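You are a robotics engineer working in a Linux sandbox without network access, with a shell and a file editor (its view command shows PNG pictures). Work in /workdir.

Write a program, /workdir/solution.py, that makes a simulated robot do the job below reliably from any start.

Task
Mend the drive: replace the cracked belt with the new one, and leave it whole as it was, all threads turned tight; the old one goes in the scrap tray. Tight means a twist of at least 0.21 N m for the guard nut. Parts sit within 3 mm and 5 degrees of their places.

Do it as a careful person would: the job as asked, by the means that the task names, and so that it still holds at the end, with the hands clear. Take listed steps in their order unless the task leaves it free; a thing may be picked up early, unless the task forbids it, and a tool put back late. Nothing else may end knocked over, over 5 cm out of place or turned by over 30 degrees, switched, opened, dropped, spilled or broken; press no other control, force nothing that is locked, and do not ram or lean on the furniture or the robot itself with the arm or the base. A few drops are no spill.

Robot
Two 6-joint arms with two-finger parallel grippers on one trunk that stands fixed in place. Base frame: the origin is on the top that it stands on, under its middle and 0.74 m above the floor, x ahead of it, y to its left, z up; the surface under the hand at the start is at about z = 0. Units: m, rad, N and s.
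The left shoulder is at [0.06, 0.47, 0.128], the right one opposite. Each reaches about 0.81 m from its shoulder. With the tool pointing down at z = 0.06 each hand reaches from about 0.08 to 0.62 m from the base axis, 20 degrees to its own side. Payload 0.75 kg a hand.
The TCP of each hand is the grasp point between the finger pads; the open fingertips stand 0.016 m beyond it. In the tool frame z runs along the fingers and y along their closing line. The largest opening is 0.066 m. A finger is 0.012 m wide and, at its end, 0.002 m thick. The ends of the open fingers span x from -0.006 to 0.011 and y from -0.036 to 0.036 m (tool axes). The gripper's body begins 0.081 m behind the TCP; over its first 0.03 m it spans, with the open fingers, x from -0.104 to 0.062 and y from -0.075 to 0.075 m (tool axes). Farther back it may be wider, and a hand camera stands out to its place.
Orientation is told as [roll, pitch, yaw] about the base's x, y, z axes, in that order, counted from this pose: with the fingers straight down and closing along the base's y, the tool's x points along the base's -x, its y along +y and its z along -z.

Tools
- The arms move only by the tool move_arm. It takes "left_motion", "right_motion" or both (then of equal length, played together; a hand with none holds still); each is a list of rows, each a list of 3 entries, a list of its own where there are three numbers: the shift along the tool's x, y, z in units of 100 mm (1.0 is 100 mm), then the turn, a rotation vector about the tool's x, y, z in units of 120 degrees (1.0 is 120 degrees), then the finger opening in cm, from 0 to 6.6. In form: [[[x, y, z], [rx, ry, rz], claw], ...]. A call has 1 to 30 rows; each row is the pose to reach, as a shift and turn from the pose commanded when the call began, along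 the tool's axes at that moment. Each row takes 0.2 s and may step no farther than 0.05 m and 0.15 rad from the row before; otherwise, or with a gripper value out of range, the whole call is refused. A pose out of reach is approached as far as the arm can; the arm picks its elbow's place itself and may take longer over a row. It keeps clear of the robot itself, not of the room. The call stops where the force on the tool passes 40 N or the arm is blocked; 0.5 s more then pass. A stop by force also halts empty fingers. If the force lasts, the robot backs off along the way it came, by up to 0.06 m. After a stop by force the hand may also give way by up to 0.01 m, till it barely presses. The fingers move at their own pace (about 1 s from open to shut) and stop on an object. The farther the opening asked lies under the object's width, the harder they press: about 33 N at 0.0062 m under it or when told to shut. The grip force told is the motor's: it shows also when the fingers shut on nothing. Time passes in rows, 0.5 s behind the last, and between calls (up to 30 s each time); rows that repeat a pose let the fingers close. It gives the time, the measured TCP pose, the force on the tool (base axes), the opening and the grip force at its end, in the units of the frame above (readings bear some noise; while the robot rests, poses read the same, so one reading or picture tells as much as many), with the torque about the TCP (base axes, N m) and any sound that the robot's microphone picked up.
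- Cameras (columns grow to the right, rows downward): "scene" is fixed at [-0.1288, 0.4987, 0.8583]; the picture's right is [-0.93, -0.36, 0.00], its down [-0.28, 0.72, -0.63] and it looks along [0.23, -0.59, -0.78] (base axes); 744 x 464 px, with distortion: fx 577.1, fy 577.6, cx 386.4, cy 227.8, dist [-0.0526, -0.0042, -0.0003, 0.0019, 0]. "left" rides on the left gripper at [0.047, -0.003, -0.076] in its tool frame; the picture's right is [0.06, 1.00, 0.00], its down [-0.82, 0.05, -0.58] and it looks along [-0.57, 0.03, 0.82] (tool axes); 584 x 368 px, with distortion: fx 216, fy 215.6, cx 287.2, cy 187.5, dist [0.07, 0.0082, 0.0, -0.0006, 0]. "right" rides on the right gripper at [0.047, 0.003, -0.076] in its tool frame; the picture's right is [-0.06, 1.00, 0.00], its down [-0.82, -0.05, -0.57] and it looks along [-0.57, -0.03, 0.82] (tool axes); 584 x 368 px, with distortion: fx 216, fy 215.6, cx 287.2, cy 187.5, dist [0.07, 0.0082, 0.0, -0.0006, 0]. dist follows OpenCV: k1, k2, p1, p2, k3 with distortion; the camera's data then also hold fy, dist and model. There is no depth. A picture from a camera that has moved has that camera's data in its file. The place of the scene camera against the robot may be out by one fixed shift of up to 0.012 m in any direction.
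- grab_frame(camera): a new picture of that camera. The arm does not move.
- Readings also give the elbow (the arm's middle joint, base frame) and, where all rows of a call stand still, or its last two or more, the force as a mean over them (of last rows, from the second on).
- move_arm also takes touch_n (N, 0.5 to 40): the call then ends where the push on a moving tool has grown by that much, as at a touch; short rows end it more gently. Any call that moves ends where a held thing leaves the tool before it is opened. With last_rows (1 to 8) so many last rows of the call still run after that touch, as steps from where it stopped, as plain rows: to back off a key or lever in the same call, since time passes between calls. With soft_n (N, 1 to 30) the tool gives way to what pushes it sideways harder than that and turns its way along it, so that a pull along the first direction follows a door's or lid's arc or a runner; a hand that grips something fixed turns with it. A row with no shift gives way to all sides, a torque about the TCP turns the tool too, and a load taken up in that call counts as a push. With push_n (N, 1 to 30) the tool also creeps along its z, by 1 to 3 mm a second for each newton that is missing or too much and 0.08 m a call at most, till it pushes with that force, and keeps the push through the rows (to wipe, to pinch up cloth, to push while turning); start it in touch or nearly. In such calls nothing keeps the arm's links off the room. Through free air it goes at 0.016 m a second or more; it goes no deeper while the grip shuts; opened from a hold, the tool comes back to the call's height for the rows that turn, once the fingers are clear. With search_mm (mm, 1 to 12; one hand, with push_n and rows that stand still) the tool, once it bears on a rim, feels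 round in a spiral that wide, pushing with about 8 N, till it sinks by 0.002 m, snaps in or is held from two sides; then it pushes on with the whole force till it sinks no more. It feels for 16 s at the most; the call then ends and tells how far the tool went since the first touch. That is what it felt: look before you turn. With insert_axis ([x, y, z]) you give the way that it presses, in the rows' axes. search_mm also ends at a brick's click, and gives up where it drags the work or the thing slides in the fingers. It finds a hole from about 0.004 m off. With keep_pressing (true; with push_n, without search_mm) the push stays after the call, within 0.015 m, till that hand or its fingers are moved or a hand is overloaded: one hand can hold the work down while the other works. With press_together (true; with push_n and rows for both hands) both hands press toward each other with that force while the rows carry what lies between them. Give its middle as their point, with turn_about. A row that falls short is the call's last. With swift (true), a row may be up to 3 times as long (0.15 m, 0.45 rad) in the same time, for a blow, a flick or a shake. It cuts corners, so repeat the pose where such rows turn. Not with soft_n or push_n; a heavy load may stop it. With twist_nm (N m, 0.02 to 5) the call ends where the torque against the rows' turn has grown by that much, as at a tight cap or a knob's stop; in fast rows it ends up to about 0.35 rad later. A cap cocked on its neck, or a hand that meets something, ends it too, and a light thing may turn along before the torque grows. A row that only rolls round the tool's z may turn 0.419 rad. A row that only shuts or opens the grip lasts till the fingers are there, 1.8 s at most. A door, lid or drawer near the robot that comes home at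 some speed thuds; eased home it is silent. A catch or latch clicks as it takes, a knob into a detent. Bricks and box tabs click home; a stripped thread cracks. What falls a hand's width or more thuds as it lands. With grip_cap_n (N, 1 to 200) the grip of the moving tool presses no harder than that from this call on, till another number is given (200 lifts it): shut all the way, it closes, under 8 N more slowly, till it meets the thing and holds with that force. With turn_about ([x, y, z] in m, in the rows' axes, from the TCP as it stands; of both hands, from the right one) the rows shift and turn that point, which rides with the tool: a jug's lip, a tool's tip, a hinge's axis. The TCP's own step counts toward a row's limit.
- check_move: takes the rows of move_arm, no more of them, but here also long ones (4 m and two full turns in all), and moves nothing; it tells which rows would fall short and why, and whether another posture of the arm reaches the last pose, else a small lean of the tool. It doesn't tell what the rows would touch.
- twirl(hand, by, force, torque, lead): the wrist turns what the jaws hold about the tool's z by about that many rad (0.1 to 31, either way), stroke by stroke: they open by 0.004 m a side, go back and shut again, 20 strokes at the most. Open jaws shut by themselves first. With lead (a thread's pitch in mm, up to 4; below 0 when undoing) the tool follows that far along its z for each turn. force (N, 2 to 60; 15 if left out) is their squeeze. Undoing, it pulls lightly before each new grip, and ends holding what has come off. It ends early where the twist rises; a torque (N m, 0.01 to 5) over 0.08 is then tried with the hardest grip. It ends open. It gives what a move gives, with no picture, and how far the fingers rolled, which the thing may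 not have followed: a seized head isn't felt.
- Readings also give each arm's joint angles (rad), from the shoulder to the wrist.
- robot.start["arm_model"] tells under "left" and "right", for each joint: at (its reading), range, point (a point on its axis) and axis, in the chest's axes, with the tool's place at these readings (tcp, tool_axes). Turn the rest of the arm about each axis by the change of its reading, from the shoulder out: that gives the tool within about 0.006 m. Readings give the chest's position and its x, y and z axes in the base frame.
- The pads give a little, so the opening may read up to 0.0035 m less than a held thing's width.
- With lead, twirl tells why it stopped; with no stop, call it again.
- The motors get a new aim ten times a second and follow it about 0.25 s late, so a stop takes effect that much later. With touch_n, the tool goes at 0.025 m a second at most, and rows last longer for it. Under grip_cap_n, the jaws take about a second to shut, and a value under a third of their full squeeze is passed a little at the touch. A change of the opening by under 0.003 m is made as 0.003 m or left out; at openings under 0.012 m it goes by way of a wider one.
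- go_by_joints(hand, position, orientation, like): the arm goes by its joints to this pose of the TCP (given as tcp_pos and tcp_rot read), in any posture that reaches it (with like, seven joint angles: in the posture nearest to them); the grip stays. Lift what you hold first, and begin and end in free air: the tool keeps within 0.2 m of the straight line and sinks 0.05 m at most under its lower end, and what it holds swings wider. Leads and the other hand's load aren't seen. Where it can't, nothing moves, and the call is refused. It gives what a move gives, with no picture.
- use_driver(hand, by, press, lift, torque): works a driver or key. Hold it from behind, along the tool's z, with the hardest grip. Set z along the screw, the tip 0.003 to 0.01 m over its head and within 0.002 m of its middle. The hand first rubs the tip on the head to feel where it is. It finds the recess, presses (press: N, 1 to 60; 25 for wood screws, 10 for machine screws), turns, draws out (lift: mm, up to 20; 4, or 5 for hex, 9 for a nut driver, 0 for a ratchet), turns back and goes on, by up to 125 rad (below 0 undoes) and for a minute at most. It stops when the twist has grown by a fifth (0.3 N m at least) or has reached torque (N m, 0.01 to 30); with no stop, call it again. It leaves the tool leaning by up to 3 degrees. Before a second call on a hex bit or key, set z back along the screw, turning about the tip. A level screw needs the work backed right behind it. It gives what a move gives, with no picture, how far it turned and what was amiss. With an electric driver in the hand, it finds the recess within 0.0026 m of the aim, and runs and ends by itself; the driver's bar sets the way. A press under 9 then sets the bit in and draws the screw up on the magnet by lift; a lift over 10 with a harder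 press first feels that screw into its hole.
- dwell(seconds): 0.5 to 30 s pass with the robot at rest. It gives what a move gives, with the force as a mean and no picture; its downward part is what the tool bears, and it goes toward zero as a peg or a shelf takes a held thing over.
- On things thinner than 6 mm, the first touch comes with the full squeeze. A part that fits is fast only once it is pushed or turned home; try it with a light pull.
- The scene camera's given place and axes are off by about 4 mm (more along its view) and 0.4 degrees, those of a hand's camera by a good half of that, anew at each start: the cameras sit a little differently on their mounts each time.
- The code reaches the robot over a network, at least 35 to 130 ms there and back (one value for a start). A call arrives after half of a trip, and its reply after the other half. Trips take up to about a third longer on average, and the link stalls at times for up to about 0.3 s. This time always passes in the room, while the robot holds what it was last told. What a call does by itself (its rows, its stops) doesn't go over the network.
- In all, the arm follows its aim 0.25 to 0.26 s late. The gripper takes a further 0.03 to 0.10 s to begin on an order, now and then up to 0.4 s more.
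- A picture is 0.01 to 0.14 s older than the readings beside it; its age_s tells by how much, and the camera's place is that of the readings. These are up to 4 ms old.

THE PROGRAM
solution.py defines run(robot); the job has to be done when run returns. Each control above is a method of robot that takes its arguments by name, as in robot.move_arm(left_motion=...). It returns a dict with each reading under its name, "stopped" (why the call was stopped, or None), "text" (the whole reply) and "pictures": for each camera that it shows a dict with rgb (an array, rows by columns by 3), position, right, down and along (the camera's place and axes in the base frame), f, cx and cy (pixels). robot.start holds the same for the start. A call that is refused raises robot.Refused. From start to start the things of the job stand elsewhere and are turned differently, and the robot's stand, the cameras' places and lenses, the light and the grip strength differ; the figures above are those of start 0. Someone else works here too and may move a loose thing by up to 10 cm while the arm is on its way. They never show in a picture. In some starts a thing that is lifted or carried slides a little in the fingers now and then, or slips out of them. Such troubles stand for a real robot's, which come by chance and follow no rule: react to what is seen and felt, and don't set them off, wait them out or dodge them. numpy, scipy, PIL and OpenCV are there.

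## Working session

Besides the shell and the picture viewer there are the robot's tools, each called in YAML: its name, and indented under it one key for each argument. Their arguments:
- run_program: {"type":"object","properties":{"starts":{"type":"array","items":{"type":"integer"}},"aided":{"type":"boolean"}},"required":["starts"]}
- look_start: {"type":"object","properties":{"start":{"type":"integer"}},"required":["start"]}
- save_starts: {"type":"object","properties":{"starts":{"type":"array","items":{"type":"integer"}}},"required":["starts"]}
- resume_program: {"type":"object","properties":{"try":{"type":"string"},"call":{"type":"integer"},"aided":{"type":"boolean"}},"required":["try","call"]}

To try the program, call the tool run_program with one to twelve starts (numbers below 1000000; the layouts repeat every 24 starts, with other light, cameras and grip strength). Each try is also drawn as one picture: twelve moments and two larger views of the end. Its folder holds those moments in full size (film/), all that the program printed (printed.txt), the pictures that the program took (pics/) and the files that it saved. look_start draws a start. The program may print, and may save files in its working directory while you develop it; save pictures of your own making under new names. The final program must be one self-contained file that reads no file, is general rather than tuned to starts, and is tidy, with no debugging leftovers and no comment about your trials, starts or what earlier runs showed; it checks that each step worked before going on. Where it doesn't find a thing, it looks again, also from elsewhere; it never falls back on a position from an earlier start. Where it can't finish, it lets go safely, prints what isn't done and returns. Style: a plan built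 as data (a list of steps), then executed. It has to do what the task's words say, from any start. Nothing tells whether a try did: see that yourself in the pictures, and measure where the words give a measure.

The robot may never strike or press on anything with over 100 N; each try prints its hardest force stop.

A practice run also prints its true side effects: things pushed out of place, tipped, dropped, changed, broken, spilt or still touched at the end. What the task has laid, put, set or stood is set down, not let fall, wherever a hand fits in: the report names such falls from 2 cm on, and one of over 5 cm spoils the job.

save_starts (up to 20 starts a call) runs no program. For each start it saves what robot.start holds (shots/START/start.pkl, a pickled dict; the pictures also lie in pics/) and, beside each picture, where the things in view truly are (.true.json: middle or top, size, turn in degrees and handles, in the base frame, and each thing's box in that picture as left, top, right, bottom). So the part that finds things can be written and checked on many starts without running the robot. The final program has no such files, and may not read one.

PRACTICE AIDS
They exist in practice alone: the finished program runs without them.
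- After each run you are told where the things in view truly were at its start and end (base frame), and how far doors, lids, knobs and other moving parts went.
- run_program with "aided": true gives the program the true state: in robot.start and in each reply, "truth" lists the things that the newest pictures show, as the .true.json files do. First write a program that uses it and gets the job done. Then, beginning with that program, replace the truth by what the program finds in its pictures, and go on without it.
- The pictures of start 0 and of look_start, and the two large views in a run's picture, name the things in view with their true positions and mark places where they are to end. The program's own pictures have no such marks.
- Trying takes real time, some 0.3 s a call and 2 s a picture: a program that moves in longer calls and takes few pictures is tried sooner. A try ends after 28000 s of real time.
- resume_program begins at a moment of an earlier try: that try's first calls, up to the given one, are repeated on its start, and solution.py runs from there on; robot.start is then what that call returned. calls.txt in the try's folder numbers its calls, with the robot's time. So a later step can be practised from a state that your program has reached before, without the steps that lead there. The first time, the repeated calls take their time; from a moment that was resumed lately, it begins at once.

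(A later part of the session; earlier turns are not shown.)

```bash
cd /workdir/runs/004_start0; ls -R . | head -60; head -30 printed.txt; cat calls.txt | cut -c1-200; cat pics/*left.json
```

```text
.:
calls.txt
film
film.png
pics
printed.txt
solution.py

./film:
00_0s.png
01_0s.png
02_7s.png
03_7s.png
04_7s.png
05_12s.png
06_12s.png
07_12s.png
08_12s.png
09_12s.png
10_12s.png
11_12s.png

./pics:
000_left.json
000_left.png
000_right.json
000_right.png
000_scene.json
000_scene.png
003_left.json
003_left.png
005_left.json
005_left.png
008_left.json
008_left.png
010_left.json
010_left.png
013_right.json
013_right.png
016_right.json
016_right.png
017_scene.json
017_scene.png
['Refused', 'start']
right go [ 0.25 -0.15  0.3 ] err [ 2.  3. -9.] [-0.6  0.4 -0.3] F [2.5, 5.6, 3.3] T [-0.04, 0.05, -0.04] gap 0.0659 stop None [] t 1.0 1.31
clock: 1.0
left_tcp_pos: [0.3108, 0.1706, 0.2811]
left_tcp_rot: [0.008, 0.006, 0.0]
left_wrist_force: [-0.7, -0.2, -0.7]
left_torque: [-0.06, 0.03, -0.03]
left_finger_gap: 0.0659
left_gripper_force: 0.0
left_joint angles: [0.874, 0.134, 0.0, 1.223, 0.0, 1.794, 0.873]
left_elbow: [0.124, 0.394, 0.4169]
right_tcp_pos: [0.252, -0.147, 0.291]
right_tcp_rot: [-0.011, 0.007, -0.005]
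right_wrist_force: [2.5, 5.6, 3.3]
right_torque: [-0.04, 0.05, -0.04]
right_finger_gap: 0.0659
right_gripper_force: 0.1
right_joint angles: [1.035, 0.091, 0.0, 1.246, 0.0, 1.817, 1.038]
right_elbow: [0.1039, -0.3963, 0.421]
right joints allow a turn about the tool's z of: [1.92, -4.014]
chest position: [0.0001, 0.0, 0.128]
chest axes: [[1.0, 0.0, 0.0], [0.0, 1.0, 0.0], [0.0, 0.0, 1.0]]
dict_keys(['stopped', 'text', 'clock', 'left_tcp_pos', 'left_tcp_rot', 'left_wrist_force', 'left_torque', 'left_finger_gap', 'left_gripper_force', 'left_joint angles', 'left_elbow', 'right_tcp_pos', 'right_tcp_rot', 'right_wrist_force', 'right_torque', 'right_finger_gap', 'right_gripper_force', 'right_joint angles', 'right_elbow', "right joints allow a turn about the tool's z of", 'chest position', 'chest axes', 'truth', 'pictures'])
left go [0.15 0.17 0.26] err [ 3.3 -3.5 -5.4] [ 1.2  0.1 -0.1] F [2.3, -4.6, 2.9] T [0.14, 0.04, -0.01] gap 0.0659 stop None [] t 2.6 1.57
taken dict_keys(['stopped', 'text', 'taken', 'truth', 'pictures']) [{'name': 'new belt', 'centre': [0.023, -0.132, 0.008], 'size': [0.162, 0.06, 0.015], 'yaw': 31.0, 'tilt': 0, 'foot_top_z': [0.0, 0.015]}, {'name': 'belt guard', 'centre': [0.12, 0.1, 0.11], 'size': [0.256, 0.082, 0.04], 'yaw': -90.0, 'tilt': 0, 'foot_top_z': [0.09, 0.13]}, {'name': 'guard nut', 'centre': [0.12, 0.212, 0.117], 'size': [0.03, 0.03, 0.018], 'yaw': -90.0, 'tilt': 0, 'foot_top_z': [0.108, 0.126]}, {'name': 'guard nut', 'centre': [0.12, -0.012, 0.117], 'size': [0.03, 0.03, 0.018], 'yaw': -90.0, 'tilt': 0, 'foot_top_z': [0.108, 0.126]}, {'name': 'scrap tray', 'top': [0.195, -0.22, 0.008], 'size': [0.196, 0.106], 'yaw': 90.0}, {'name': 'scrap tray', 'centre': [0.195, -0.22, 0.023], 'size': [0.24, 0.15, 0.045], 'yaw': -90.0, 'tilt': 0, 'foot_top_z':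 [0.0, 0.045]}, {'name': 'leaflet', 'centre': [0.397, 0.025, 0.133], 'size': [0.42, 0.193, 0.265], 'yaw': -89.0, 'tilt': 0, 'foot_top_z': [0.0, 0.265]}]
left go [0.14  0.212 0.2  ] err [ 0.9 -2.3 -0.6] [0.8 0.  0. ] F [1.2, -4.3, 1.3] T [0.11, 0.05, 0.01] gap 0.0659 stop None [] t 3.6 1.23
left go [0.12 0.22 0.2 ] err [ 0.4 -2.3 -3.1] [ 0.4 -0.2  0.4] F [1.0, -4.2, 1.7] T [0.07, 0.04, 0.01] gap 0.0659 stop None [] t 6.7 2.97
left go [0.12 0.33 0.12] err [ 1.  -2.9 -0.1] [-0.  -0.3 -0. ] F [1.4, -3.5, 2.1] T [0.15, 0.02, -0.03] gap 0.0659 stop None [] t 8.1 1.61
left go [0.12 0.33 0.3 ] err [-2.5  3.9  0.5] [-0.9 -0.7  0.1] F [-0.9, 2.2, -3.1] T [-0.08, -0.09, 0.02] gap 0.0659 stop None [] t 9.7 1.84
right go [ 0.29 -0.06  0.25] err [-2.4 -3.8  3.3] [ 0.4 -0.2 -0.2] F [-3.4, -6.5, -4.2] T [0.08, -0.03, 0.0] gap 0.0659 stop None [] t 11.0 1.57
1 1.0 s move_arm
2 2.6 s move_arm
3 2.6 s grab_frame
4 3.6 s move_arm
5 3.7 s grab_frame
6 6.7 s move_arm
7 6.7 s grab_frame
8 8.1 s move_arm
9 8.2 s grab_frame
10 9.7 s move_arm
11 11.0 s move_arm
12 11.0 s grab_frame
13 12.2 s move_arm
14 12.3 s grab_frame
15 12.4 s grab_frame
{"position": [0.2639, 0.1682, 0.3567], "right": [-0.0604, 0.9982, 0.0076], "down": [0.8206, 0.0452, 0.5697], "along": [0.5684, 0.0406, -0.8218], "f": 216.0, "cx": 287.2, "cy": 187.5, "fy": 215.6, "dist": [0.07, 0.0082, 0.0, -0.0006, 0], "model": "radial", "age_s": 0.019}{"position": [0.1058, 0.163, 0.3302], "right": [-0.0584, 0.9981, 0.0197], "down": [0.8181, 0.0365, 0.5739], "along": [0.5721, 0.0496, -0.8187], "f": 216.0, "cx": 287.2, "cy": 187.5, "fy": 215.6, "dist": [0.07, 0.0082, 0.0, -0.0006, 0], "model": "radial", "age_s": 0.05}{"position": [0.0935, 0.2071, 0.2745], "right": [-0.0596, 0.9982, 0.0126], "down": [0.8167, 0.0415, 0.5756], "along": [0.5741,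 0.0446, -0.8176], "f": 216.0, "cx": 287.2, "cy": 187.5, "fy": 215.6, "dist": [0.07, 0.0082, 0.0, -0.0006, 0], "model": "radial", "age_s": 0.023}{"position": [0.1168, 0.2649, 0.2727], "right": [0.9977, 0.0676, 0.0038], "down": [0.0533, -0.8198, 0.5702], "along": [0.0418, -0.5687, -0.8215], "f": 216.0, "cx": 287.2, "cy": 187.5, "fy": 215.6, "dist": [0.07, 0.0082, 0.0, -0.0006, 0], "model": "radial", "age_s": 0.03}{"position": [0.1173, 0.3752, 0.1951], "right": [0.9982, 0.0609, 0.0054], "down": [0.0466, -0.8159, 0.5764], "along": [0.0394, -0.5751, -0.8171], "f": 216.0, "cx": 287.2, "cy": 187.5, "fy": 215.6, "dist": [0.07, 0.0082, 0.0, -0.0006, 0], "model": "radial", "age_s": 0.037}
```

View /workdir/runs/004_start0/film.png

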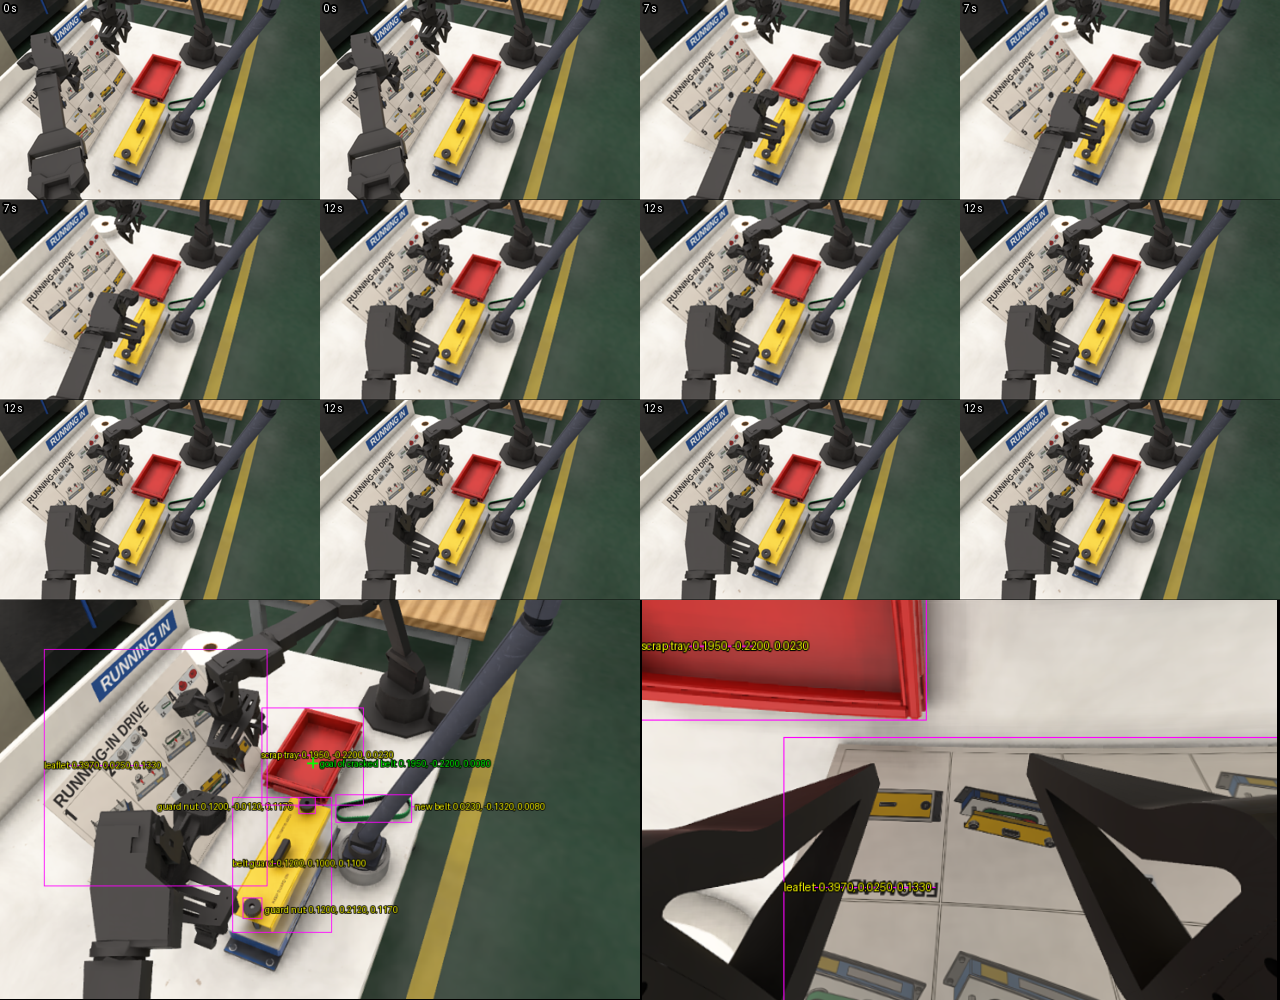

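```bash
cd /workdir; cat > dev/mont.py <<'EOF'
#!/usr/bin/env python3
import sys,glob,os
from PIL import Image,ImageDraw
def mont(files,out,cols=3,scale=1.0,crop=None):
    ims=[Image.open(f).convert('RGB') for f in files]
    if crop: ims=[i.crop(crop) for i in ims]
    ims=[i.resize((int(i.width*scale),int(i.height*scale)),Image.LANCZOS) for i in ims]
    w=max(i.width for i in ims);h=max(i.height for i in ims)
    W=Image.new('RGB',(w*cols,h*((len(ims)+cols-1)//cols)))
    for k,(i,f) in enumerate(zip(ims,files)):
        d=ImageDraw.Draw(i); d.rectangle([0,0,7*len(os.path.basename(f)),12],fill=(0,0,0)); d.text((2,0),os.path.basename(f),fill=(255,255,0))
        W.paste(i,((k%cols)*w,(k//cols)*h))
    W.save(out)
if __name__=='__main__':
    import argparse
    a=argparse.ArgumentParser(); a.add_argument('files',nargs='+'); a.add_argument('-o',default='/workdir/pics/m.png'); a.add_argument('-c',type=int,default=3); a.add_argument('-s',type=float,default=1); a.add_argument('--crop',type=int,nargs=4)
    a=a.parse_args(); mont(a.files,a.o,a.c,a.s,a.crop)
EOF
chmod +x dev/mont.py; cd runs/004_start0/pics; ../../../dev/mont.py 003_left.png 005_left.png 008_left.png 010_left.png 013_right.png 016_right.png -c 2 -s 1.5
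python3 -c "
from PIL import Image
a=Image.open('/workdir/shots/18/pics/000_scene.png').crop((20,160,320,390)).resize((1200,920),Image.LANCZOS); a.save('/workdir/pics/a.png')"
```

```text
(no output)
```

View /workdir/pics/m.png

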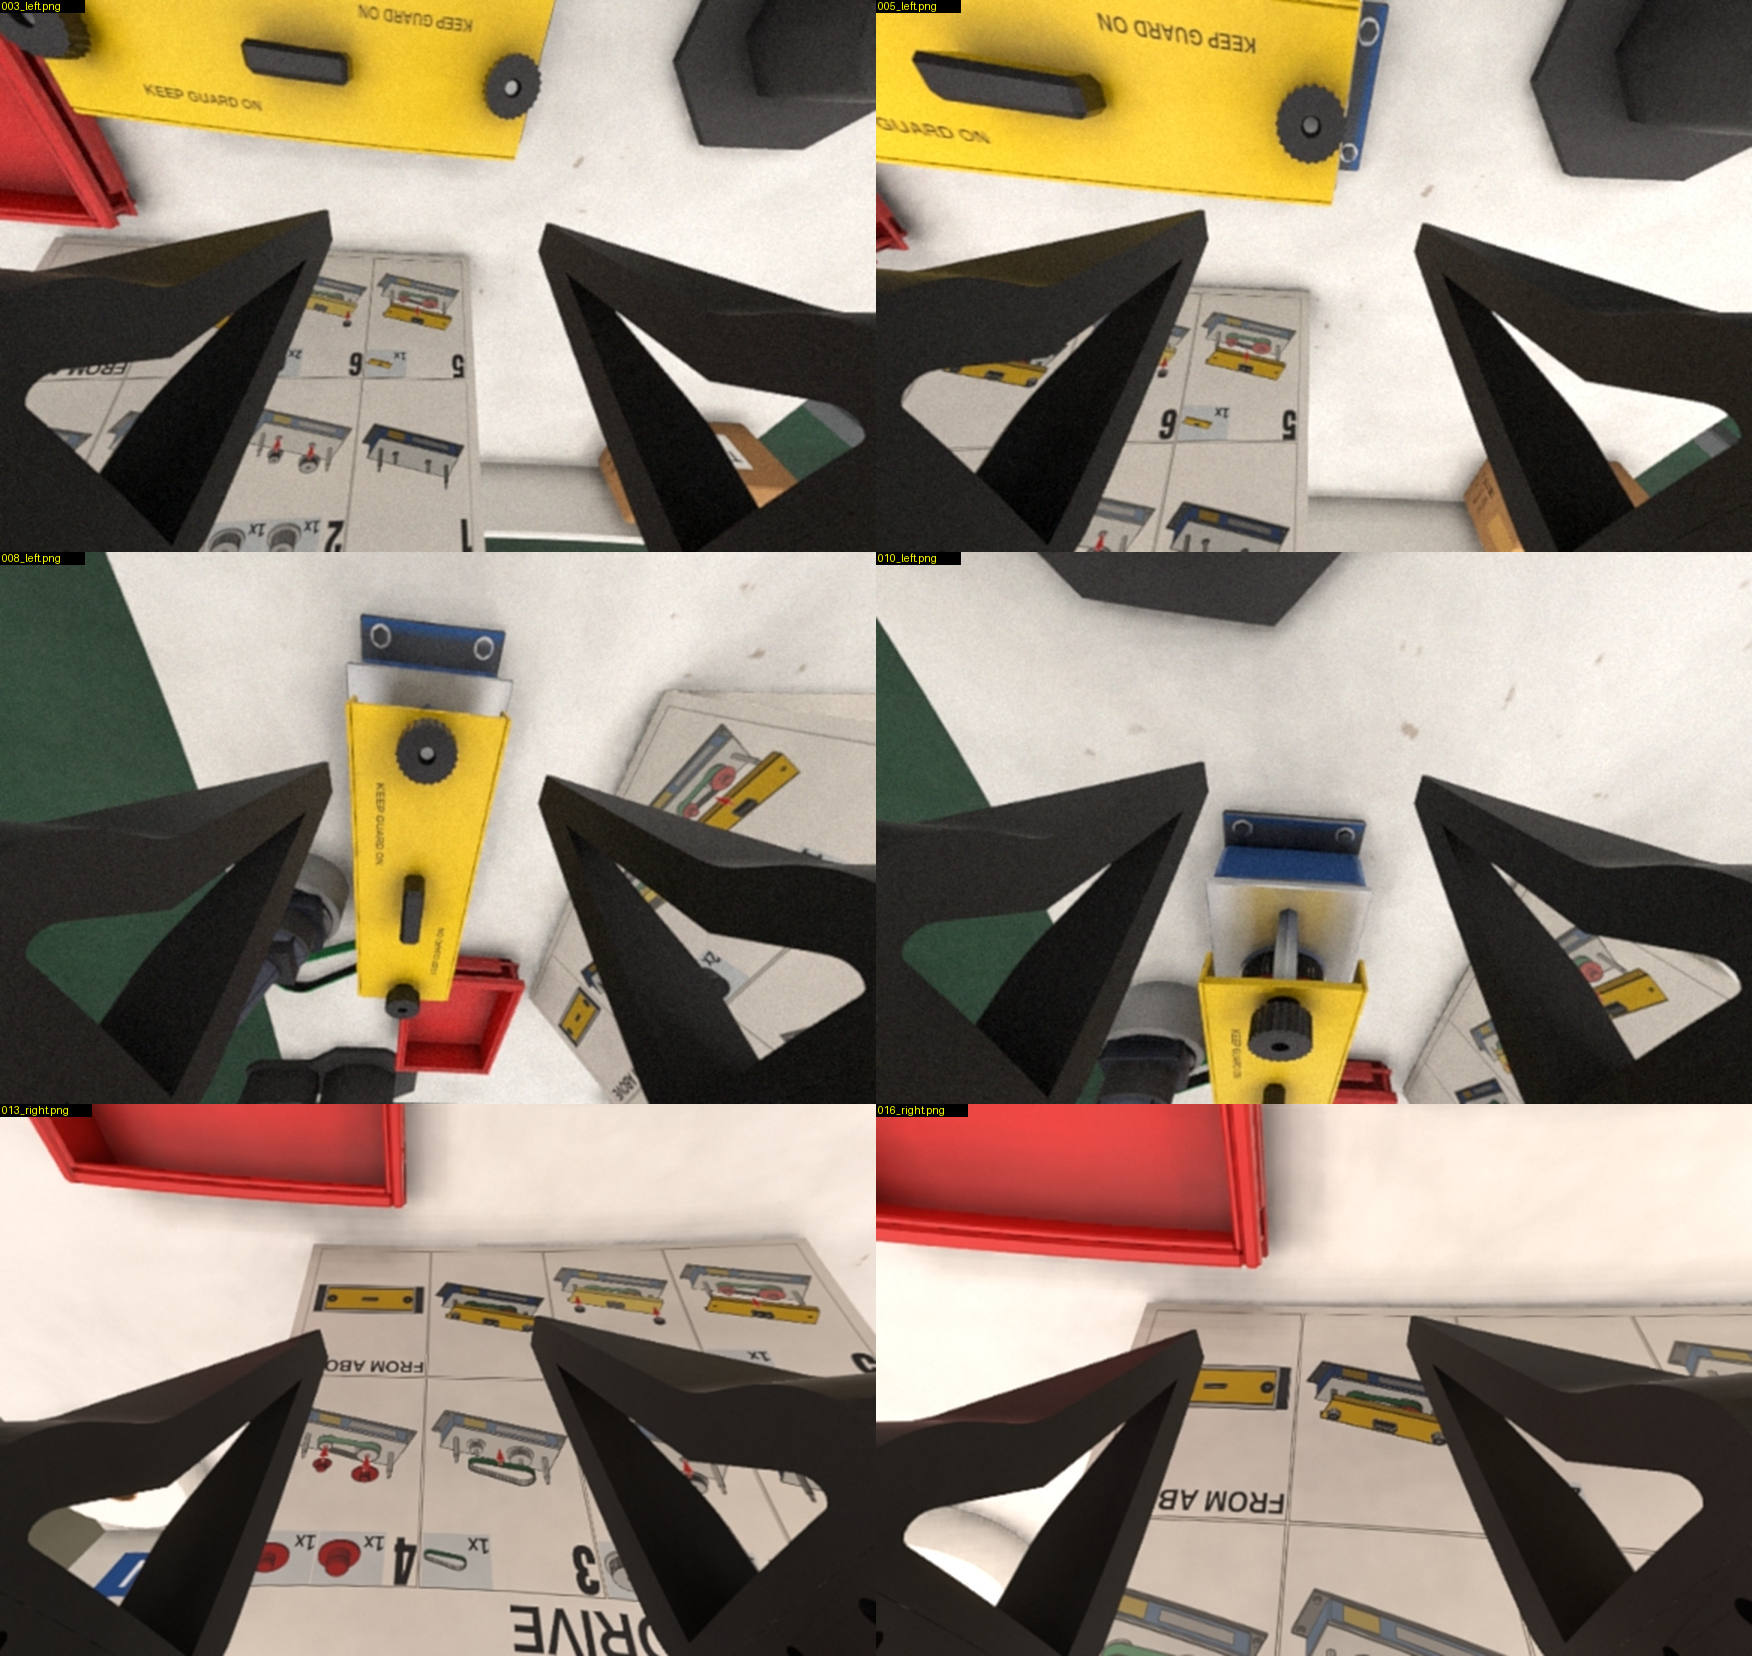

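```bash
cd /workdir; cat > dev/top.py <<'EOF'
import pickle,numpy as np,cv2,sys
def proj(c,P):
    d=P-c['position']; z=d@c['along']; x=d@c['right']/z; y=d@c['down']/z
    k1,k2,p1,p2,k3=c['dist']; r=x*x+y*y; s=1+k1*r+k2*r*r+k3*r**3
    return np.stack([c['f']*(x*s+2*p1*x*y+p2*(r+2*x*x))+c['cx'],c['fy']*(y*s+p1*(r+2*y*y)+2*p2*x*y)+c['cy']],-1)
out=[]
for s in map(int,sys.argv[1:]):
    c=pickle.load(open(f'shots/{s}/start.pkl','rb'))['pictures']['scene']
    xs=np.arange(0.6,-0.25,-0.002); ys=np.arange(0.65,-0.65,-0.002)
    X,Y=np.meshgrid(xs,ys,indexing='ij'); uv=proj(c,np.stack([X,Y,0*X],-1)).astype(np.float32)
    im=cv2.remap(c['rgb'],uv[...,0],uv[...,1],cv2.INTER_LINEAR)
    for x in np.arange(-0.2,0.6,0.1):
        r=int((0.6-x)/0.002); im[r,::4]=(0,255,255); cv2.putText(im,f'{x:.1f}',(0,r),0,0.4,(255,0,255))
    for y in np.arange(-0.6,0.61,0.1):
        r=int((0.65-y)/0.002); im[::4,r]=(0,255,255); cv2.putText(im,f'{y:.1f}',(r,420),0,0.4,(255,0,255))
    cv2.putText(im,str(s),(30,30),0,1,(255,0,255),2)
    out.append(im)
while len(out)%3: out.append(out[0]*0)
cv2.imwrite('pics/m.png',np.vstack([np.hstack(out[i:i+3]) for i in range(0,len(out),3)])[...,::-1])
EOF
python3 dev/top.py 0 5 19 4 16 12 2 22 3
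```

```text
(no output)
```

View /workdir/pics/m.png

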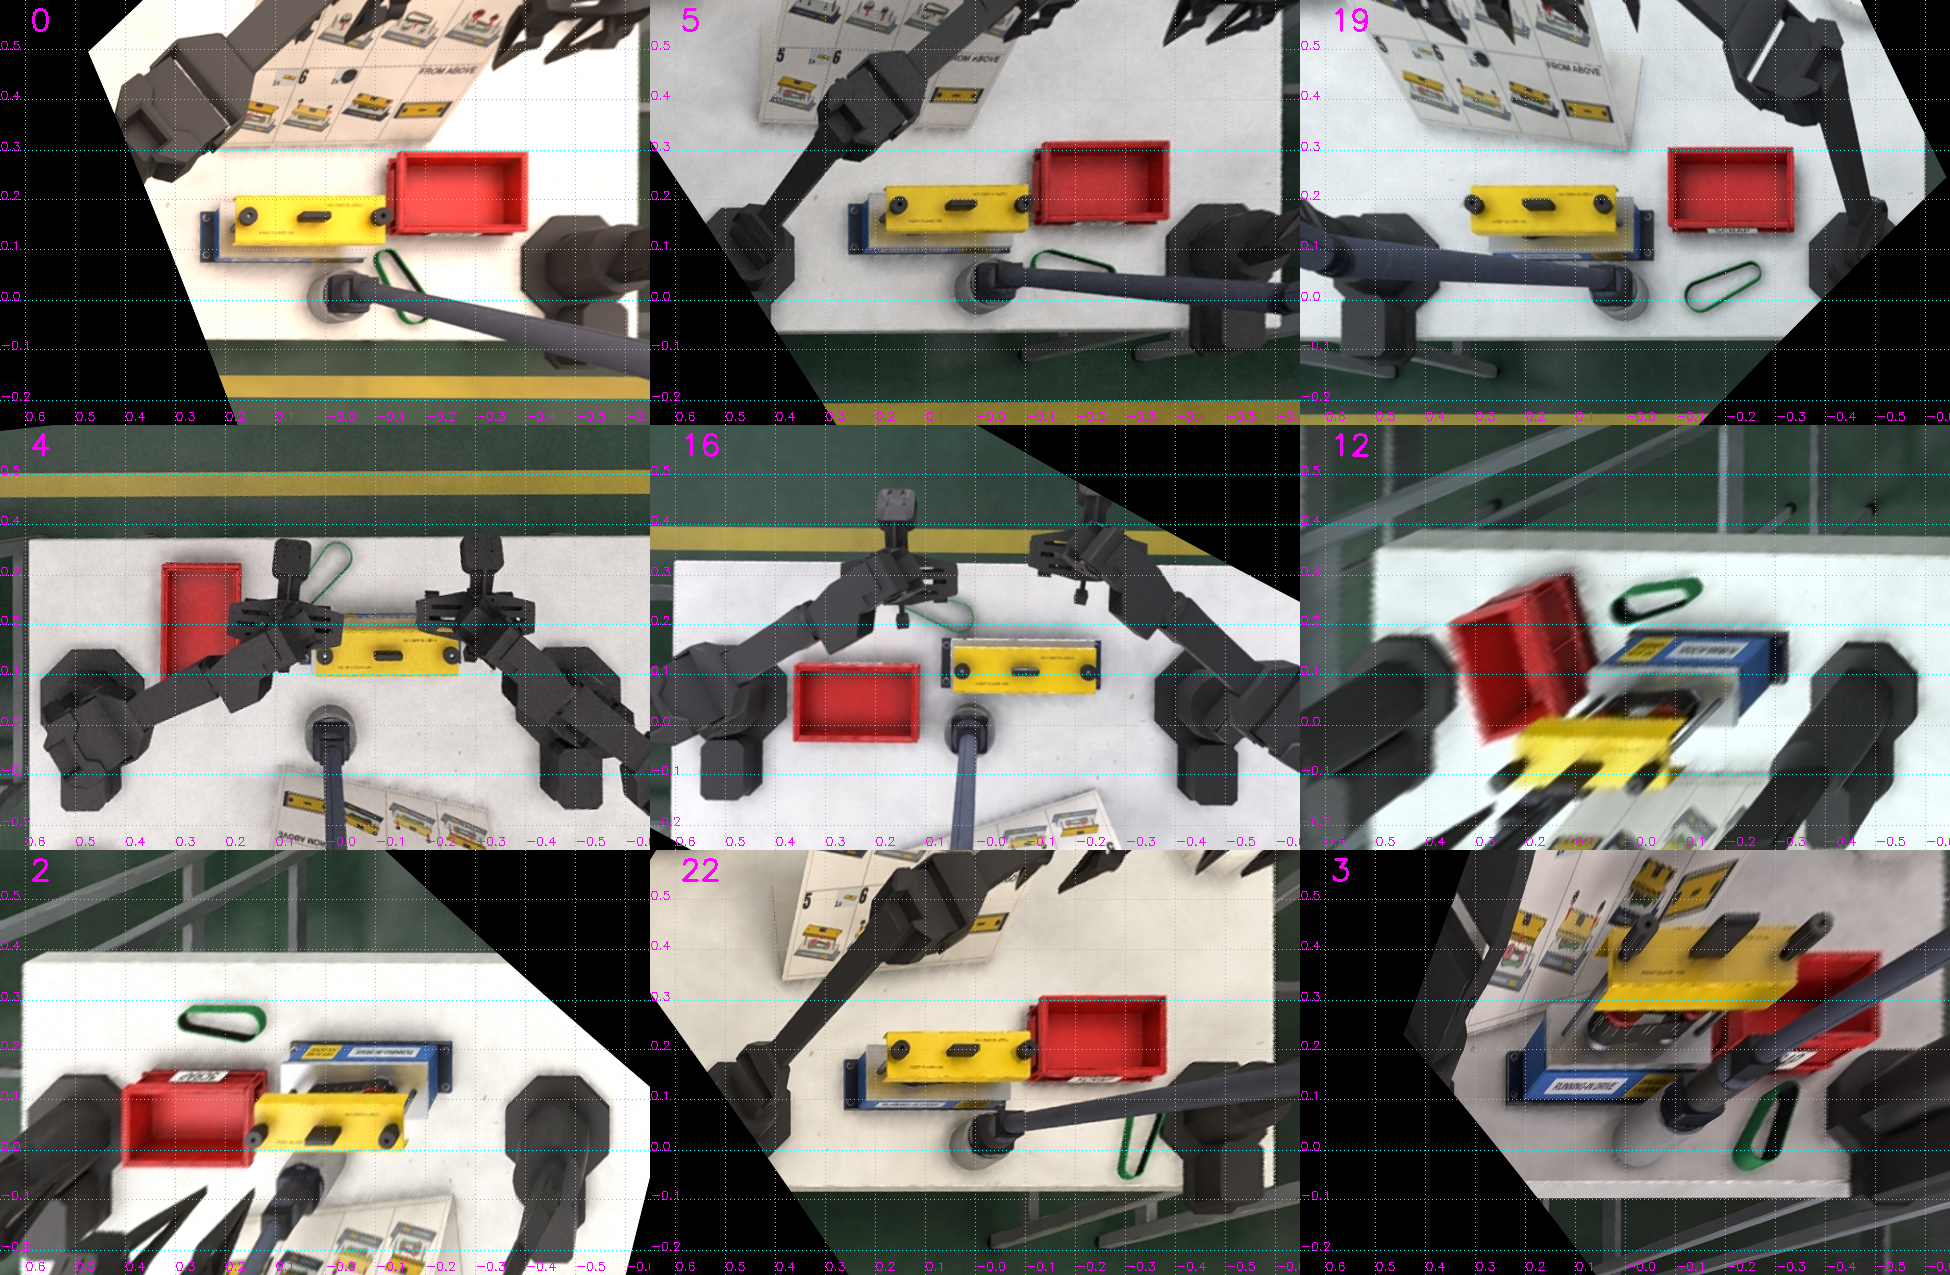

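```bash
cd /workdir; cat > dev/lib0.py <<'EOF'
import numpy as np, time, pickle
from scipy.spatial.transform import Rotation as Rot
np.set_printoptions(suppress=True,linewidth=200)
R0=np.diag([-1.,1.,-1.])
def rpy2R(r): return Rot.from_euler('xyz',r).as_matrix()@R0
def R2rpy(R): return Rot.from_matrix(R@R0).as_euler('xyz')
class Log:
    def __init__(s,robot): s.r=robot; s.start=robot.start; s.Refused=robot.Refused; s.log=[('start',{},robot.start,None)]; s.note=None; s.last=robot.start
    def __getattr__(s,n):
        f=getattr(s.r,n)
        def g(**kw):
            r=f(**kw); s.log.append((n,kw,r,s.note)); s.note=None
            if 'left_tcp_pos' in r: s.last=r
            return r
        return g
    def save(s): pickle.dump(s.log,open('log.pkl','wb'))
class Arm:
    def __init__(s,robot,side):
        s.r=robot; s.side=side; s.sync(); s.claw=s.last[side+'_finger_gap']*100
        s.claw=min(s.claw,6.6)
    @property
    def last(s): return s.r.last
    def pose(s): return np.array(s.last[s.side+'_tcp_pos']),rpy2R(s.last[s.side+'_tcp_rot'])
    def sync(s): s.p,s.R=s.pose()
    def show(s,tag=''):
        q,Q=s.pose()
        print(s.side,tag,s.p.round(4),'err',((q-s.p)*1000).round(1),np.degrees(Rot.from_matrix(Q@s.R.T).as_rotvec()).round(1),'F',s.last[s.side+'_wrist_force'],'T',s.last[s.side+'_torque'],'gap',s.last[s.side+'_finger_gap'],s.last[s.side+'_gripper_force'],'stop',s.last['stopped'],'t',s.last['clock'])
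    def go(s,p,rpy=None,claw=None,step=0.04,hold=0,**kw):
        p=np.array(p,float); R=s.R if rpy is None else (rpy2R(rpy) if np.ndim(rpy)==1 else rpy)
        if claw is not None: s.claw=claw
        d=s.R.T@(p-s.p); rv=Rot.from_matrix(s.R.T@R).as_rotvec()
        n=int(max(1,np.ceil(np.linalg.norm(d)/step),np.ceil(np.linalg.norm(rv)/0.14)))
        rows=[[list(d*k/n*10),list(rv*k/n/np.radians(120)),s.claw] for k in range(1,n+1)]
        rows+=[rows[-1]]*hold
        s.r.note=(s.side,p,R)
        s.r.move_arm(**{s.side+'_motion':rows},**kw)
        s.p,s.R=p,R
        s.show('go')
        return s.last
    def pic(s): return s.r.grab_frame(camera=s.side)
def run(robot):
    r=Log(robot)
    try: main(r)
    finally: r.save()
EOF
cat dev/lib0.py > solution.py; cat >> solution.py <<'EOF'
def main(robot):
    g=[t for t in robot.start['truth'] if t['name']=='belt guard'][0]
    c=np.array(g['centre']); sg=1 if c[1]>0 else -1
    N=Arm(robot,'left' if sg>0 else 'right'); F=Arm(robot,'right' if sg>0 else 'left')
    F.go([0.2,-sg*0.3,0.3],[0,0,0])
    d=np.radians
    views=[(0.05,0.0,0.24,0),(0.04,0.05,0.18,0),(0.0,0.12,0.2,-45),(0,0.17,0.2,-90),(0,0.1,0.17,-90),(0,0.0,0.17,-90),(0.02,-0.1,0.18,-90),(0.03,-0.1,0.18,-20),(0.02,-0.1,0.2,60),(0.0,-0.08,0.18,90),(0,0.02,0.18,90),(0,0.1,0.18,90),(-0.06,0.1,0.2,30),(-0.09,0.08,0.16,0),(-0.1,0.15,0.1,-30)]
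    for k,(x,y,z,yaw) in enumerate(views):
        N.go([c[0]+x,c[1]+sg*y,z],[0,0,d(sg*yaw)],claw=[6.6,5,3,1.5,0][k%5],hold=3); N.pic()
    N.go([c[0],c[1]+sg*0.1,0.2],[0,0,d(-sg*60)],claw=6.6); N.pic()
    p=N.p.copy()
    for ax in range(3):
        for k in [1,2,3,4,6,8,7,6,5,4,2,0,-2,-4,-6,-5,-3,0]:
            e=np.zeros(3); e[ax]=k*0.001
            N.go(p+e)
        N.pic()
    N.go([0.2,sg*0.3,0.3],[0,0,0])
    for k,(x,y,z,yaw) in enumerate([(0.03,-0.15,0.2,90),(0.02,-0.1,0.17,90),(0.0,-0.05,0.16,90),(0.03,-0.08,0.18,0),(0.02,-0.06,0.17,-80)]):
        F.go([c[0]+x,c[1]+sg*y,z],[0,0,d(sg*yaw)],claw=[6.6,5,3,1.5,0][k%5],hold=3); F.pic()
EOF
```

```text
(no output)
```

run_program:
  starts: [0,2,5]
  aided: true

```text
start 0: the program ran to its end; ended at 94 s after 101 calls; force stops 0; side effects: none; picture: runs/005_start0/film.png
truly, at the start (base frame, m): new belt middle [0.023, -0.132, 0.008], turned 31.0 degrees; belt guard middle [0.12, 0.1, 0.11], turned -90.0 degrees; guard nut middle [0.12, 0.212, 0.117], turned -90.0 degrees; guard nut middle [0.12, -0.012, 0.117], turned -90.0 degrees; scrap tray top [0.195, -0.22, 0.008], turned 90.0 degrees; leaflet middle [0.397, 0.025, 0.133], turned -89.0 degrees; scrap tray middle [0.195, -0.22, 0.023], turned -90.0 degrees
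truly, at the end (base frame, m): new belt middle [0.023, -0.132, 0.008], turned 31.0 degrees; belt guard middle [0.12, 0.1, 0.11], turned -90.0 degrees; guard nut middle [0.12, 0.212, 0.117], turned -90.0 degrees; guard nut middle [0.12, -0.012, 0.117], turned -90.0 degrees; scrap tray top [0.195, -0.22, 0.008], turned 90.0 degrees; leaflet middle [0.397, 0.025, 0.133], turned -89.0 degrees; scrap tray middle [0.195, -0.22, 0.023], turned -90.0 degrees
p None t 68.8
left go [0.12  0.2   0.207] err [ 0.1  1.2 -5.4] [ 1.  -0.4 -0.1] F [0.0, -0.9, -2.3] T [-0.09, -0.01, 0.0] gap 0.0659 0.1 stop None t 69.5
left go [0.12  0.2   0.206] err [ 0.1  1.3 -4.2] [ 1.  -0.4 -0.1] F [-0.2, -1.1, -1.6] T [-0.06, -0.07, 0.02] gap 0.0659 0.1 stop None t 70.3
left go [0.12  0.2   0.205] err [ 0.1  1.2 -3. ] [ 1.  -0.4 -0.1] F [0.1, -1.5, 0.0] T [0.02, -0.01, 0.01] gap 0.0659 0.0 stop None t 71.1
left go [0.12  0.2   0.204] err [ 0.2  0.8 -2. ] [ 0.8 -0.3 -0.1] F [0.2, -1.7, 1.6] T [0.14, 0.03, -0.03] gap 0.0659 0.1 stop None t 71.8
left go [0.12  0.2   0.202] err [ 0.3  0.6 -1. ] [ 0.6 -0.4 -0.1] F [0.4, -3.4, 2.4] T [0.15, 0.01, 0.03] gap 0.0659 0.1 stop None t 72.6
left go [0.12 0.2  0.2 ] err [ 0.4 -0.3  0.3] [ 0.5 -0.4 -0.1] F [0.2, -4.3, 1.8] T [0.17, 0.05, 0.0] gap 0.0659 0.0 stop None t 73.4
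left go [0.12  0.2   0.198] err [ 0.2 -0.2  0.6] [ 0.4 -0.5 -0.2] F [0.2, -3.4, 2.5] T [0.16, 0.06, 0.02] gap 0.0659 0.1 stop None t 74.2
left go [0.12  0.2   0.196] err [ 0.2 -0.5  0.7] [ 0.3 -0.4 -0.2] F [0.3, -2.6, 3.4] T [0.19, 0.03, 0.0] gap 0.0659 0.2 stop None t 74.9
left go [0.12  0.2   0.194] err [0.1 0.4 0.7] [ 0.4 -0.5 -0.2] F [0.4, -2.9, 3.0] T [0.17, 0.01, 0.02] gap 0.0659 0.1 stop None t 75.7
left go [0.12  0.2   0.195] err [ 0.1  0.5 -0.4] [ 0.4 -0.5 -0.2] F [-0.2, -2.9, 2.9] T [0.16, 0.02, 0.03] gap 0.0659 0.1 stop None t 76.5
left go [0.12  0.2   0.197] err [ 0.   0.6 -2.5] [ 0.4 -0.5 -0.2] F [0.2, -1.8, -0.7] T [-0.06, -0.04, -0.01] gap 0.0659 0.1 stop None t 77.2
left go [0.12 0.2  0.2 ] err [ 0.3  1.6 -5.1] [ 0.6 -0.3 -0.1] F [-0.7, 1.0, -3.5] T [-0.18, -0.04, 0.02] gap 0.0659 0.0 stop None t 78.1
left go [0.2 0.3 0.3] err [-1.6 -1.4 -6.5] [ 0.5  0.3 -0.7] F [1.2, -0.4, -2.4] T [-0.14, -0.1, -0.03] gap 0.0659 0.0 stop None t 80.3
right go [ 0.15 -0.05  0.2 ] err [ 0.3 -4.8  3.5] [ 0.2 -0.4 -0.4] F [-1.6, -7.6, -2.5] T [-0.06, -0.03, 0.03] gap 0.0659 0.0 stop None t 83.9
right go [0.14 0.   0.17] err [ 1.1 -4.8  3.7] [ 0.2 -0.4  0.1] F [-1.0, -7.0, -1.9] T [-0.08, 0.0, 0.02] gap 0.05 0.0 stop None t 85.6
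right go [0.12 0.05 0.16] err [ 2.6 -3.4  4.5] [ 0.5 -0.4  0.2] F [-1.3, -10.4, -2.9] T [0.14, 0.01, 0.02] gap 0.03 0.1 stop None t 87.2
right go [0.15 0.02 0.18] err [  0.1   1.5 -12.7] [-1.5 -0.2  0.2] F [1.3, 7.9, 2.0] T [-0.11, 0.03, 0.07] gap 0.015 0.1 stop None t 90.9
right go [0.14 0.04 0.17] err [ 0.5 -1.8  3.2] [ 0.1 -0.7  0.1] F [-0.9, -9.8, -3.0] T [0.12, 0.04, 0.05] gap 0.0 26.2 stop None t 94.1

start 2: the program ran to its end; ended at 99 s after 101 calls; force stops 0; side effects: none; picture: runs/005_start2/film.png
truly, at the start (base frame, m): large toothed pulley middle [0.18, -0.152, 0.063], turned 90.0 degrees; small toothed pulley middle [0.18, -0.04, 0.063], turned 90.0 degrees; new belt middle [0.273, 0.191, 0.008], turned 85.0 degrees; belt guard middle [0.18, -0.1, 0.11], turned 90.0 degrees; large pulley flange middle [0.18, -0.152, 0.082], turned 90.0 degrees; guard nut middle [0.18, -0.212, 0.117], turned 90.0 degrees; guard nut middle [0.18, 0.012, 0.117], turned 90.0 degrees; cracked belt middle [0.18, -0.101, 0.064], turned 90.0 degrees; scrap tray top [0.105, 0.22, 0.008], turned -90.0 degrees; scrap tray middle [0.105, 0.22, 0.023], turned 90.0 degrees
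truly, at the end (base frame, m): large toothed pulley middle [0.18, -0.152, 0.063], turned 90.0 degrees; small toothed pulley middle [0.18, -0.04, 0.063], turned 90.0 degrees; new belt middle [0.273, 0.191, 0.008], turned 85.0 degrees; belt guard middle [0.18, -0.1, 0.11], turned 90.0 degrees; large pulley flange middle [0.18, -0.152, 0.082], turned 90.0 degrees; guard nut middle [0.18, -0.212, 0.117], turned 90.0 degrees; guard nut middle [0.18, 0.012, 0.117], turned 90.0 degrees; cracked belt middle [0.18, -0.101, 0.064], turned 90.0 degrees; scrap tray top [0.105, 0.22, 0.008], turned -90.0 degrees; scrap tray middle [0.105, 0.22, 0.023], turned 90.0 degrees; leaflet middle [-0.188, -0.065, 0.133], turned 96.0 degrees
[-0.5 -2.4 -0.1] [-0.  -0.3 -0. ] F [-1.2, -1.5, -3.2] T [0.16, -0.05, 0.01] gap 0.0657 0.1 stop None t 73.2
right go [ 0.18  -0.2    0.206] err [-0.5 -2.3  1.1] [-0.  -0.3 -0. ] F [0.2, -2.5, -1.3] T [-0.07, 0.06, -0.02] gap 0.0657 0.1 stop None t 74.0
right go [ 0.18  -0.2    0.205] err [-0.2 -2.   1.9] [ 0.  -0.3 -0. ] F [-0.4, -0.3, 0.4] T [-0.13, 0.07, 0.01] gap 0.0657 0.1 stop None t 74.9
right go [ 0.18  -0.2    0.204] err [-0.2 -1.7  3.1] [ 0.3 -0.3 -0. ] F [1.1, -0.2, 0.9] T [-0.13, 0.06, -0.04] gap 0.0657 0.1 stop None t 75.7
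right go [ 0.18  -0.2    0.202] err [ 0.1 -0.5  4.5] [ 0.5 -0.4 -0. ] F [1.4, 1.8, 2.6] T [-0.13, 0.07, 0.0] gap 0.0657 0.1 stop None t 76.5
right go [ 0.18 -0.2   0.2 ] err [ 0.1 -0.4  3.8] [ 0.6 -0.5 -0. ] F [1.4, 1.6, 2.8] T [-0.15, 0.08, 0.02] gap 0.0657 0.1 stop None t 77.3
right go [ 0.18  -0.2    0.198] err [ 0.  -0.5  4.6] [ 0.6 -0.5 -0. ] F [0.4, 0.8, 3.2] T [-0.14, 0.05, 0.01] gap 0.0657 0.0 stop None t 78.2
right go [ 0.18  -0.2    0.196] err [ 0.  -0.5  4.4] [ 0.6 -0.5 -0. ] F [0.8, 1.3, 1.8] T [-0.14, 0.08, 0.03] gap 0.0657 0.1 stop None t 79.0
right go [ 0.18  -0.2    0.194] err [ 0.1 -0.8  4.7] [ 0.6 -0.5 -0. ] F [0.9, 1.1, 2.7] T [-0.16, 0.06, 0.01] gap 0.0657 0.1 stop None t 79.8
right go [ 0.18  -0.2    0.195] err [-0.1 -0.8  3.5] [ 0.6 -0.5 -0. ] F [-0.9, -0.6, 0.1] T [0.03, -0.01, -0.01] gap 0.0657 0.0 stop None t 80.7
right go [ 0.18  -0.2    0.197] err [-0.6 -0.9  1.4] [ 0.5 -0.4 -0. ] F [-0.2, -1.0, -1.2] T [0.16, -0.05, 0.0] gap 0.0657 0.0 stop None t 81.5
right go [ 0.18 -0.2   0.2 ] err [-1.6 -2.4 -1.6] [-0.  -0.3 -0. ] F [-0.6, -2.3, -2.6] T [0.17, -0.04, -0.02] gap 0.0657 0.1 stop None t 82.3
right go [ 0.2 -0.3  0.3] err [ 0.4  0.1 -5.7] [-0.2  0.4  0.7] F [0.0, -0.6, -3.1] T [0.11, -0.1, 0.0] gap 0.0657 0.0 stop None t 84.7
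left go [0.21 0.05 0.2 ] err [1.7 2.6 2.2] [-0.1 -0.4  0.6] F [-1.9, 6.1, -1.5] T [-0.02, -0.01, -0.02] gap 0.0659 0.0 stop None t 88.3
left go [0.2  0.   0.17] err [1.3 2.7 3.2] [ 0.  -0.4  0. ] F [-1.6, 6.7, -2.3] T [-0.02, 0.02, -0.03] gap 0.05 0.1 stop None t 90.1
left go [ 0.18 -0.05  0.16] err [1.4 2.3 1.7] [-0.2 -0.5 -0.1] F [-2.6, 8.5, -2.3] T [-0.11, -0.02, -0.06] gap 0.03 0.0 stop None t 91.8
left go [ 0.21 -0.02  0.18] err [ -1.1  -2.9 -15.3] [ 1.7 -0.  -0.5] F [2.8, -11.3, 1.8] T [0.03, 0.01, -0.02] gap 0.015 0.0 stop None t 95.6
left go [ 0.2  -0.04  0.17] err [1.8 1.4 1.3] [ 0.  -0.5 -0. ] F [-2.3, 8.6, -2.5] T [-0.13, -0.11, 0.01] gap 0.0 25.9 stop None t 99.1

start 5: the program ran to its end; ended at 96 s after 101 calls; force stops 0; side effects: none; picture: runs/005_start5/film.png
truly, at the start (base frame, m): new belt middle [0.035, -0.181, 0.008], turned -100.0 degrees; belt guard middle [0.12, 0.1, 0.11], turned -90.0 degrees; guard nut middle [0.12, 0.212, 0.117], turned -90.0 degrees; guard nut middle [0.12, -0.012, 0.117], turned -90.0 degrees; scrap tray top [0.195, -0.22, 0.008], turned 90.0 degrees; leaflet middle [0.419, 0.225, 0.133], turned -92.0 degrees; scrap tray middle [0.195, -0.22, 0.023], turned -90.0 degrees
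truly, at the end (base frame, m): new belt middle [0.035, -0.181, 0.008], turned -100.0 degrees; belt guard middle [0.12, 0.1, 0.11], turned -90.0 degrees; guard nut middle [0.12, 0.212, 0.117], turned -90.0 degrees; guard nut middle [0.12, -0.012, 0.117], turned -90.0 degrees; scrap tray top [0.195, -0.22, 0.008], turned 90.0 degrees; scrap tray middle [0.195, -0.22, 0.023], turned -90.0 degrees; leaflet middle [0.419, 0.225, 0.133], turned -92.0 degrees
0.066 0.1 stop None t 70.1
left go [0.12  0.2   0.207] err [ 0.1  1.  -4.2] [ 0.5 -0.4 -0.2] F [0.1, -0.8, -1.9] T [0.03, 0.0, -0.05] gap 0.066 0.1 stop None t 70.8
left go [0.12  0.2   0.206] err [ 0.1  0.9 -3.1] [ 0.5 -0.4 -0.2] F [1.4, -1.6, 0.7] T [0.13, 0.02, 0.01] gap 0.066 0.0 stop None t 71.6
left go [0.12  0.2   0.205] err [ 0.2  0.5 -1.9] [ 0.3 -0.4 -0.2] F [0.1, -1.8, 0.9] T [0.15, 0.03, 0.0] gap 0.066 0.0 stop None t 72.4
left go [0.12  0.2   0.204] err [ 0.3  0.1 -1.2] [ 0.2 -0.5 -0.2] F [0.7, -3.4, 2.8] T [0.17, 0.02, -0.02] gap 0.066 0.1 stop None t 73.2
left go [0.12  0.2   0.202] err [ 0.3 -0.2  0. ] [ 0.1 -0.4 -0.2] F [0.4, -3.7, 1.8] T [0.12, 0.0, -0.02] gap 0.066 0.1 stop None t 74.0
left go [0.12 0.2  0.2 ] err [ 0.3 -0.1  1. ] [-0.  -0.5 -0.2] F [0.6, -3.3, 3.0] T [0.16, 0.02, 0.04] gap 0.066 0.0 stop None t 74.8
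left go [0.12  0.2   0.198] err [ 0.5 -0.1  0.7] [-0.1 -0.5 -0.2] F [0.8, -2.2, 2.5] T [0.12, 0.03, 0.01] gap 0.066 0.0 stop None t 75.6
left go [0.12  0.2   0.196] err [ 0.3 -0.1  1.1] [-0.1 -0.5 -0.2] F [0.2, -3.2, 2.1] T [0.15, 0.02, -0.02] gap 0.066 0.0 stop None t 76.4
left go [0.12  0.2   0.194] err [ 0.5 -0.1  1. ] [-0.2 -0.6 -0.2] F [0.6, -2.6, 2.6] T [0.14, 0.02, 0.02] gap 0.066 0.0 stop None t 77.2
left go [0.12  0.2   0.195] err [ 0.5  0.  -0.1] [-0.2 -0.6 -0.2] F [0.5, -2.1, 1.5] T [0.09, 0.01, 0.01] gap 0.066 0.0 stop None t 77.9
left go [0.12  0.2   0.197] err [ 0.   0.1 -2.2] [-0.1 -0.5 -0.2] F [-0.2, 0.2, -0.3] T [-0.15, -0.06, 0.02] gap 0.066 0.0 stop None t 78.7
left go [0.12 0.2  0.2 ] err [-0.4  1.8 -4.4] [ 0.4 -0.4 -0.2] F [-0.7, 0.5, -3.3] T [-0.13, -0.07, 0.01] gap 0.066 0.1 stop None t 79.5
left go [0.2 0.3 0.3] err [ 0.4 -0.4 -3.9] [ 0.4  0.3 -0.7] F [-0.3, -0.8, -2.3] T [-0.09, -0.09, 0.02] gap 0.066 0.0 stop None t 81.8
right go [ 0.15 -0.05  0.2 ] err [-0.7 -2.6  0.3] [-0.2 -0.6 -0.7] F [-0.6, -6.3, -2.8] T [-0.08, 0.07, 0.0] gap 0.066 0.1 stop None t 85.4
right go [0.14 0.   0.17] err [ 2.3 -3.9  0.8] [-0.4 -0.4 -0.2] F [-1.0, -7.3, -1.9] T [-0.12, 0.03, 0.0] gap 0.0502 0.1 stop None t 87.1
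right go [0.12 0.05 0.16] err [ 2.1 -1.3  1.7] [-0.1 -0.5  0.1] F [-1.0, -11.0, -2.9] T [0.12, 0.01, 0.01] gap 0.03 0.1 stop None t 88.7
right go [0.15 0.02 0.18] err [ -0.6   3.4 -14.6] [-1.8 -0.4  0.4] F [0.9, 10.2, 1.5] T [-0.13, 0.07, 0.02] gap 0.0149 0.0 stop None t 92.4
right go [0.14 0.04 0.17] err [ 1.3 -1.1  1.9] [-0.  -0.5  0.2] F [-1.7, -9.6, -2.9] T [0.14, -0.04, 0.02] gap 0.0 25.8 stop None t 95.7
```

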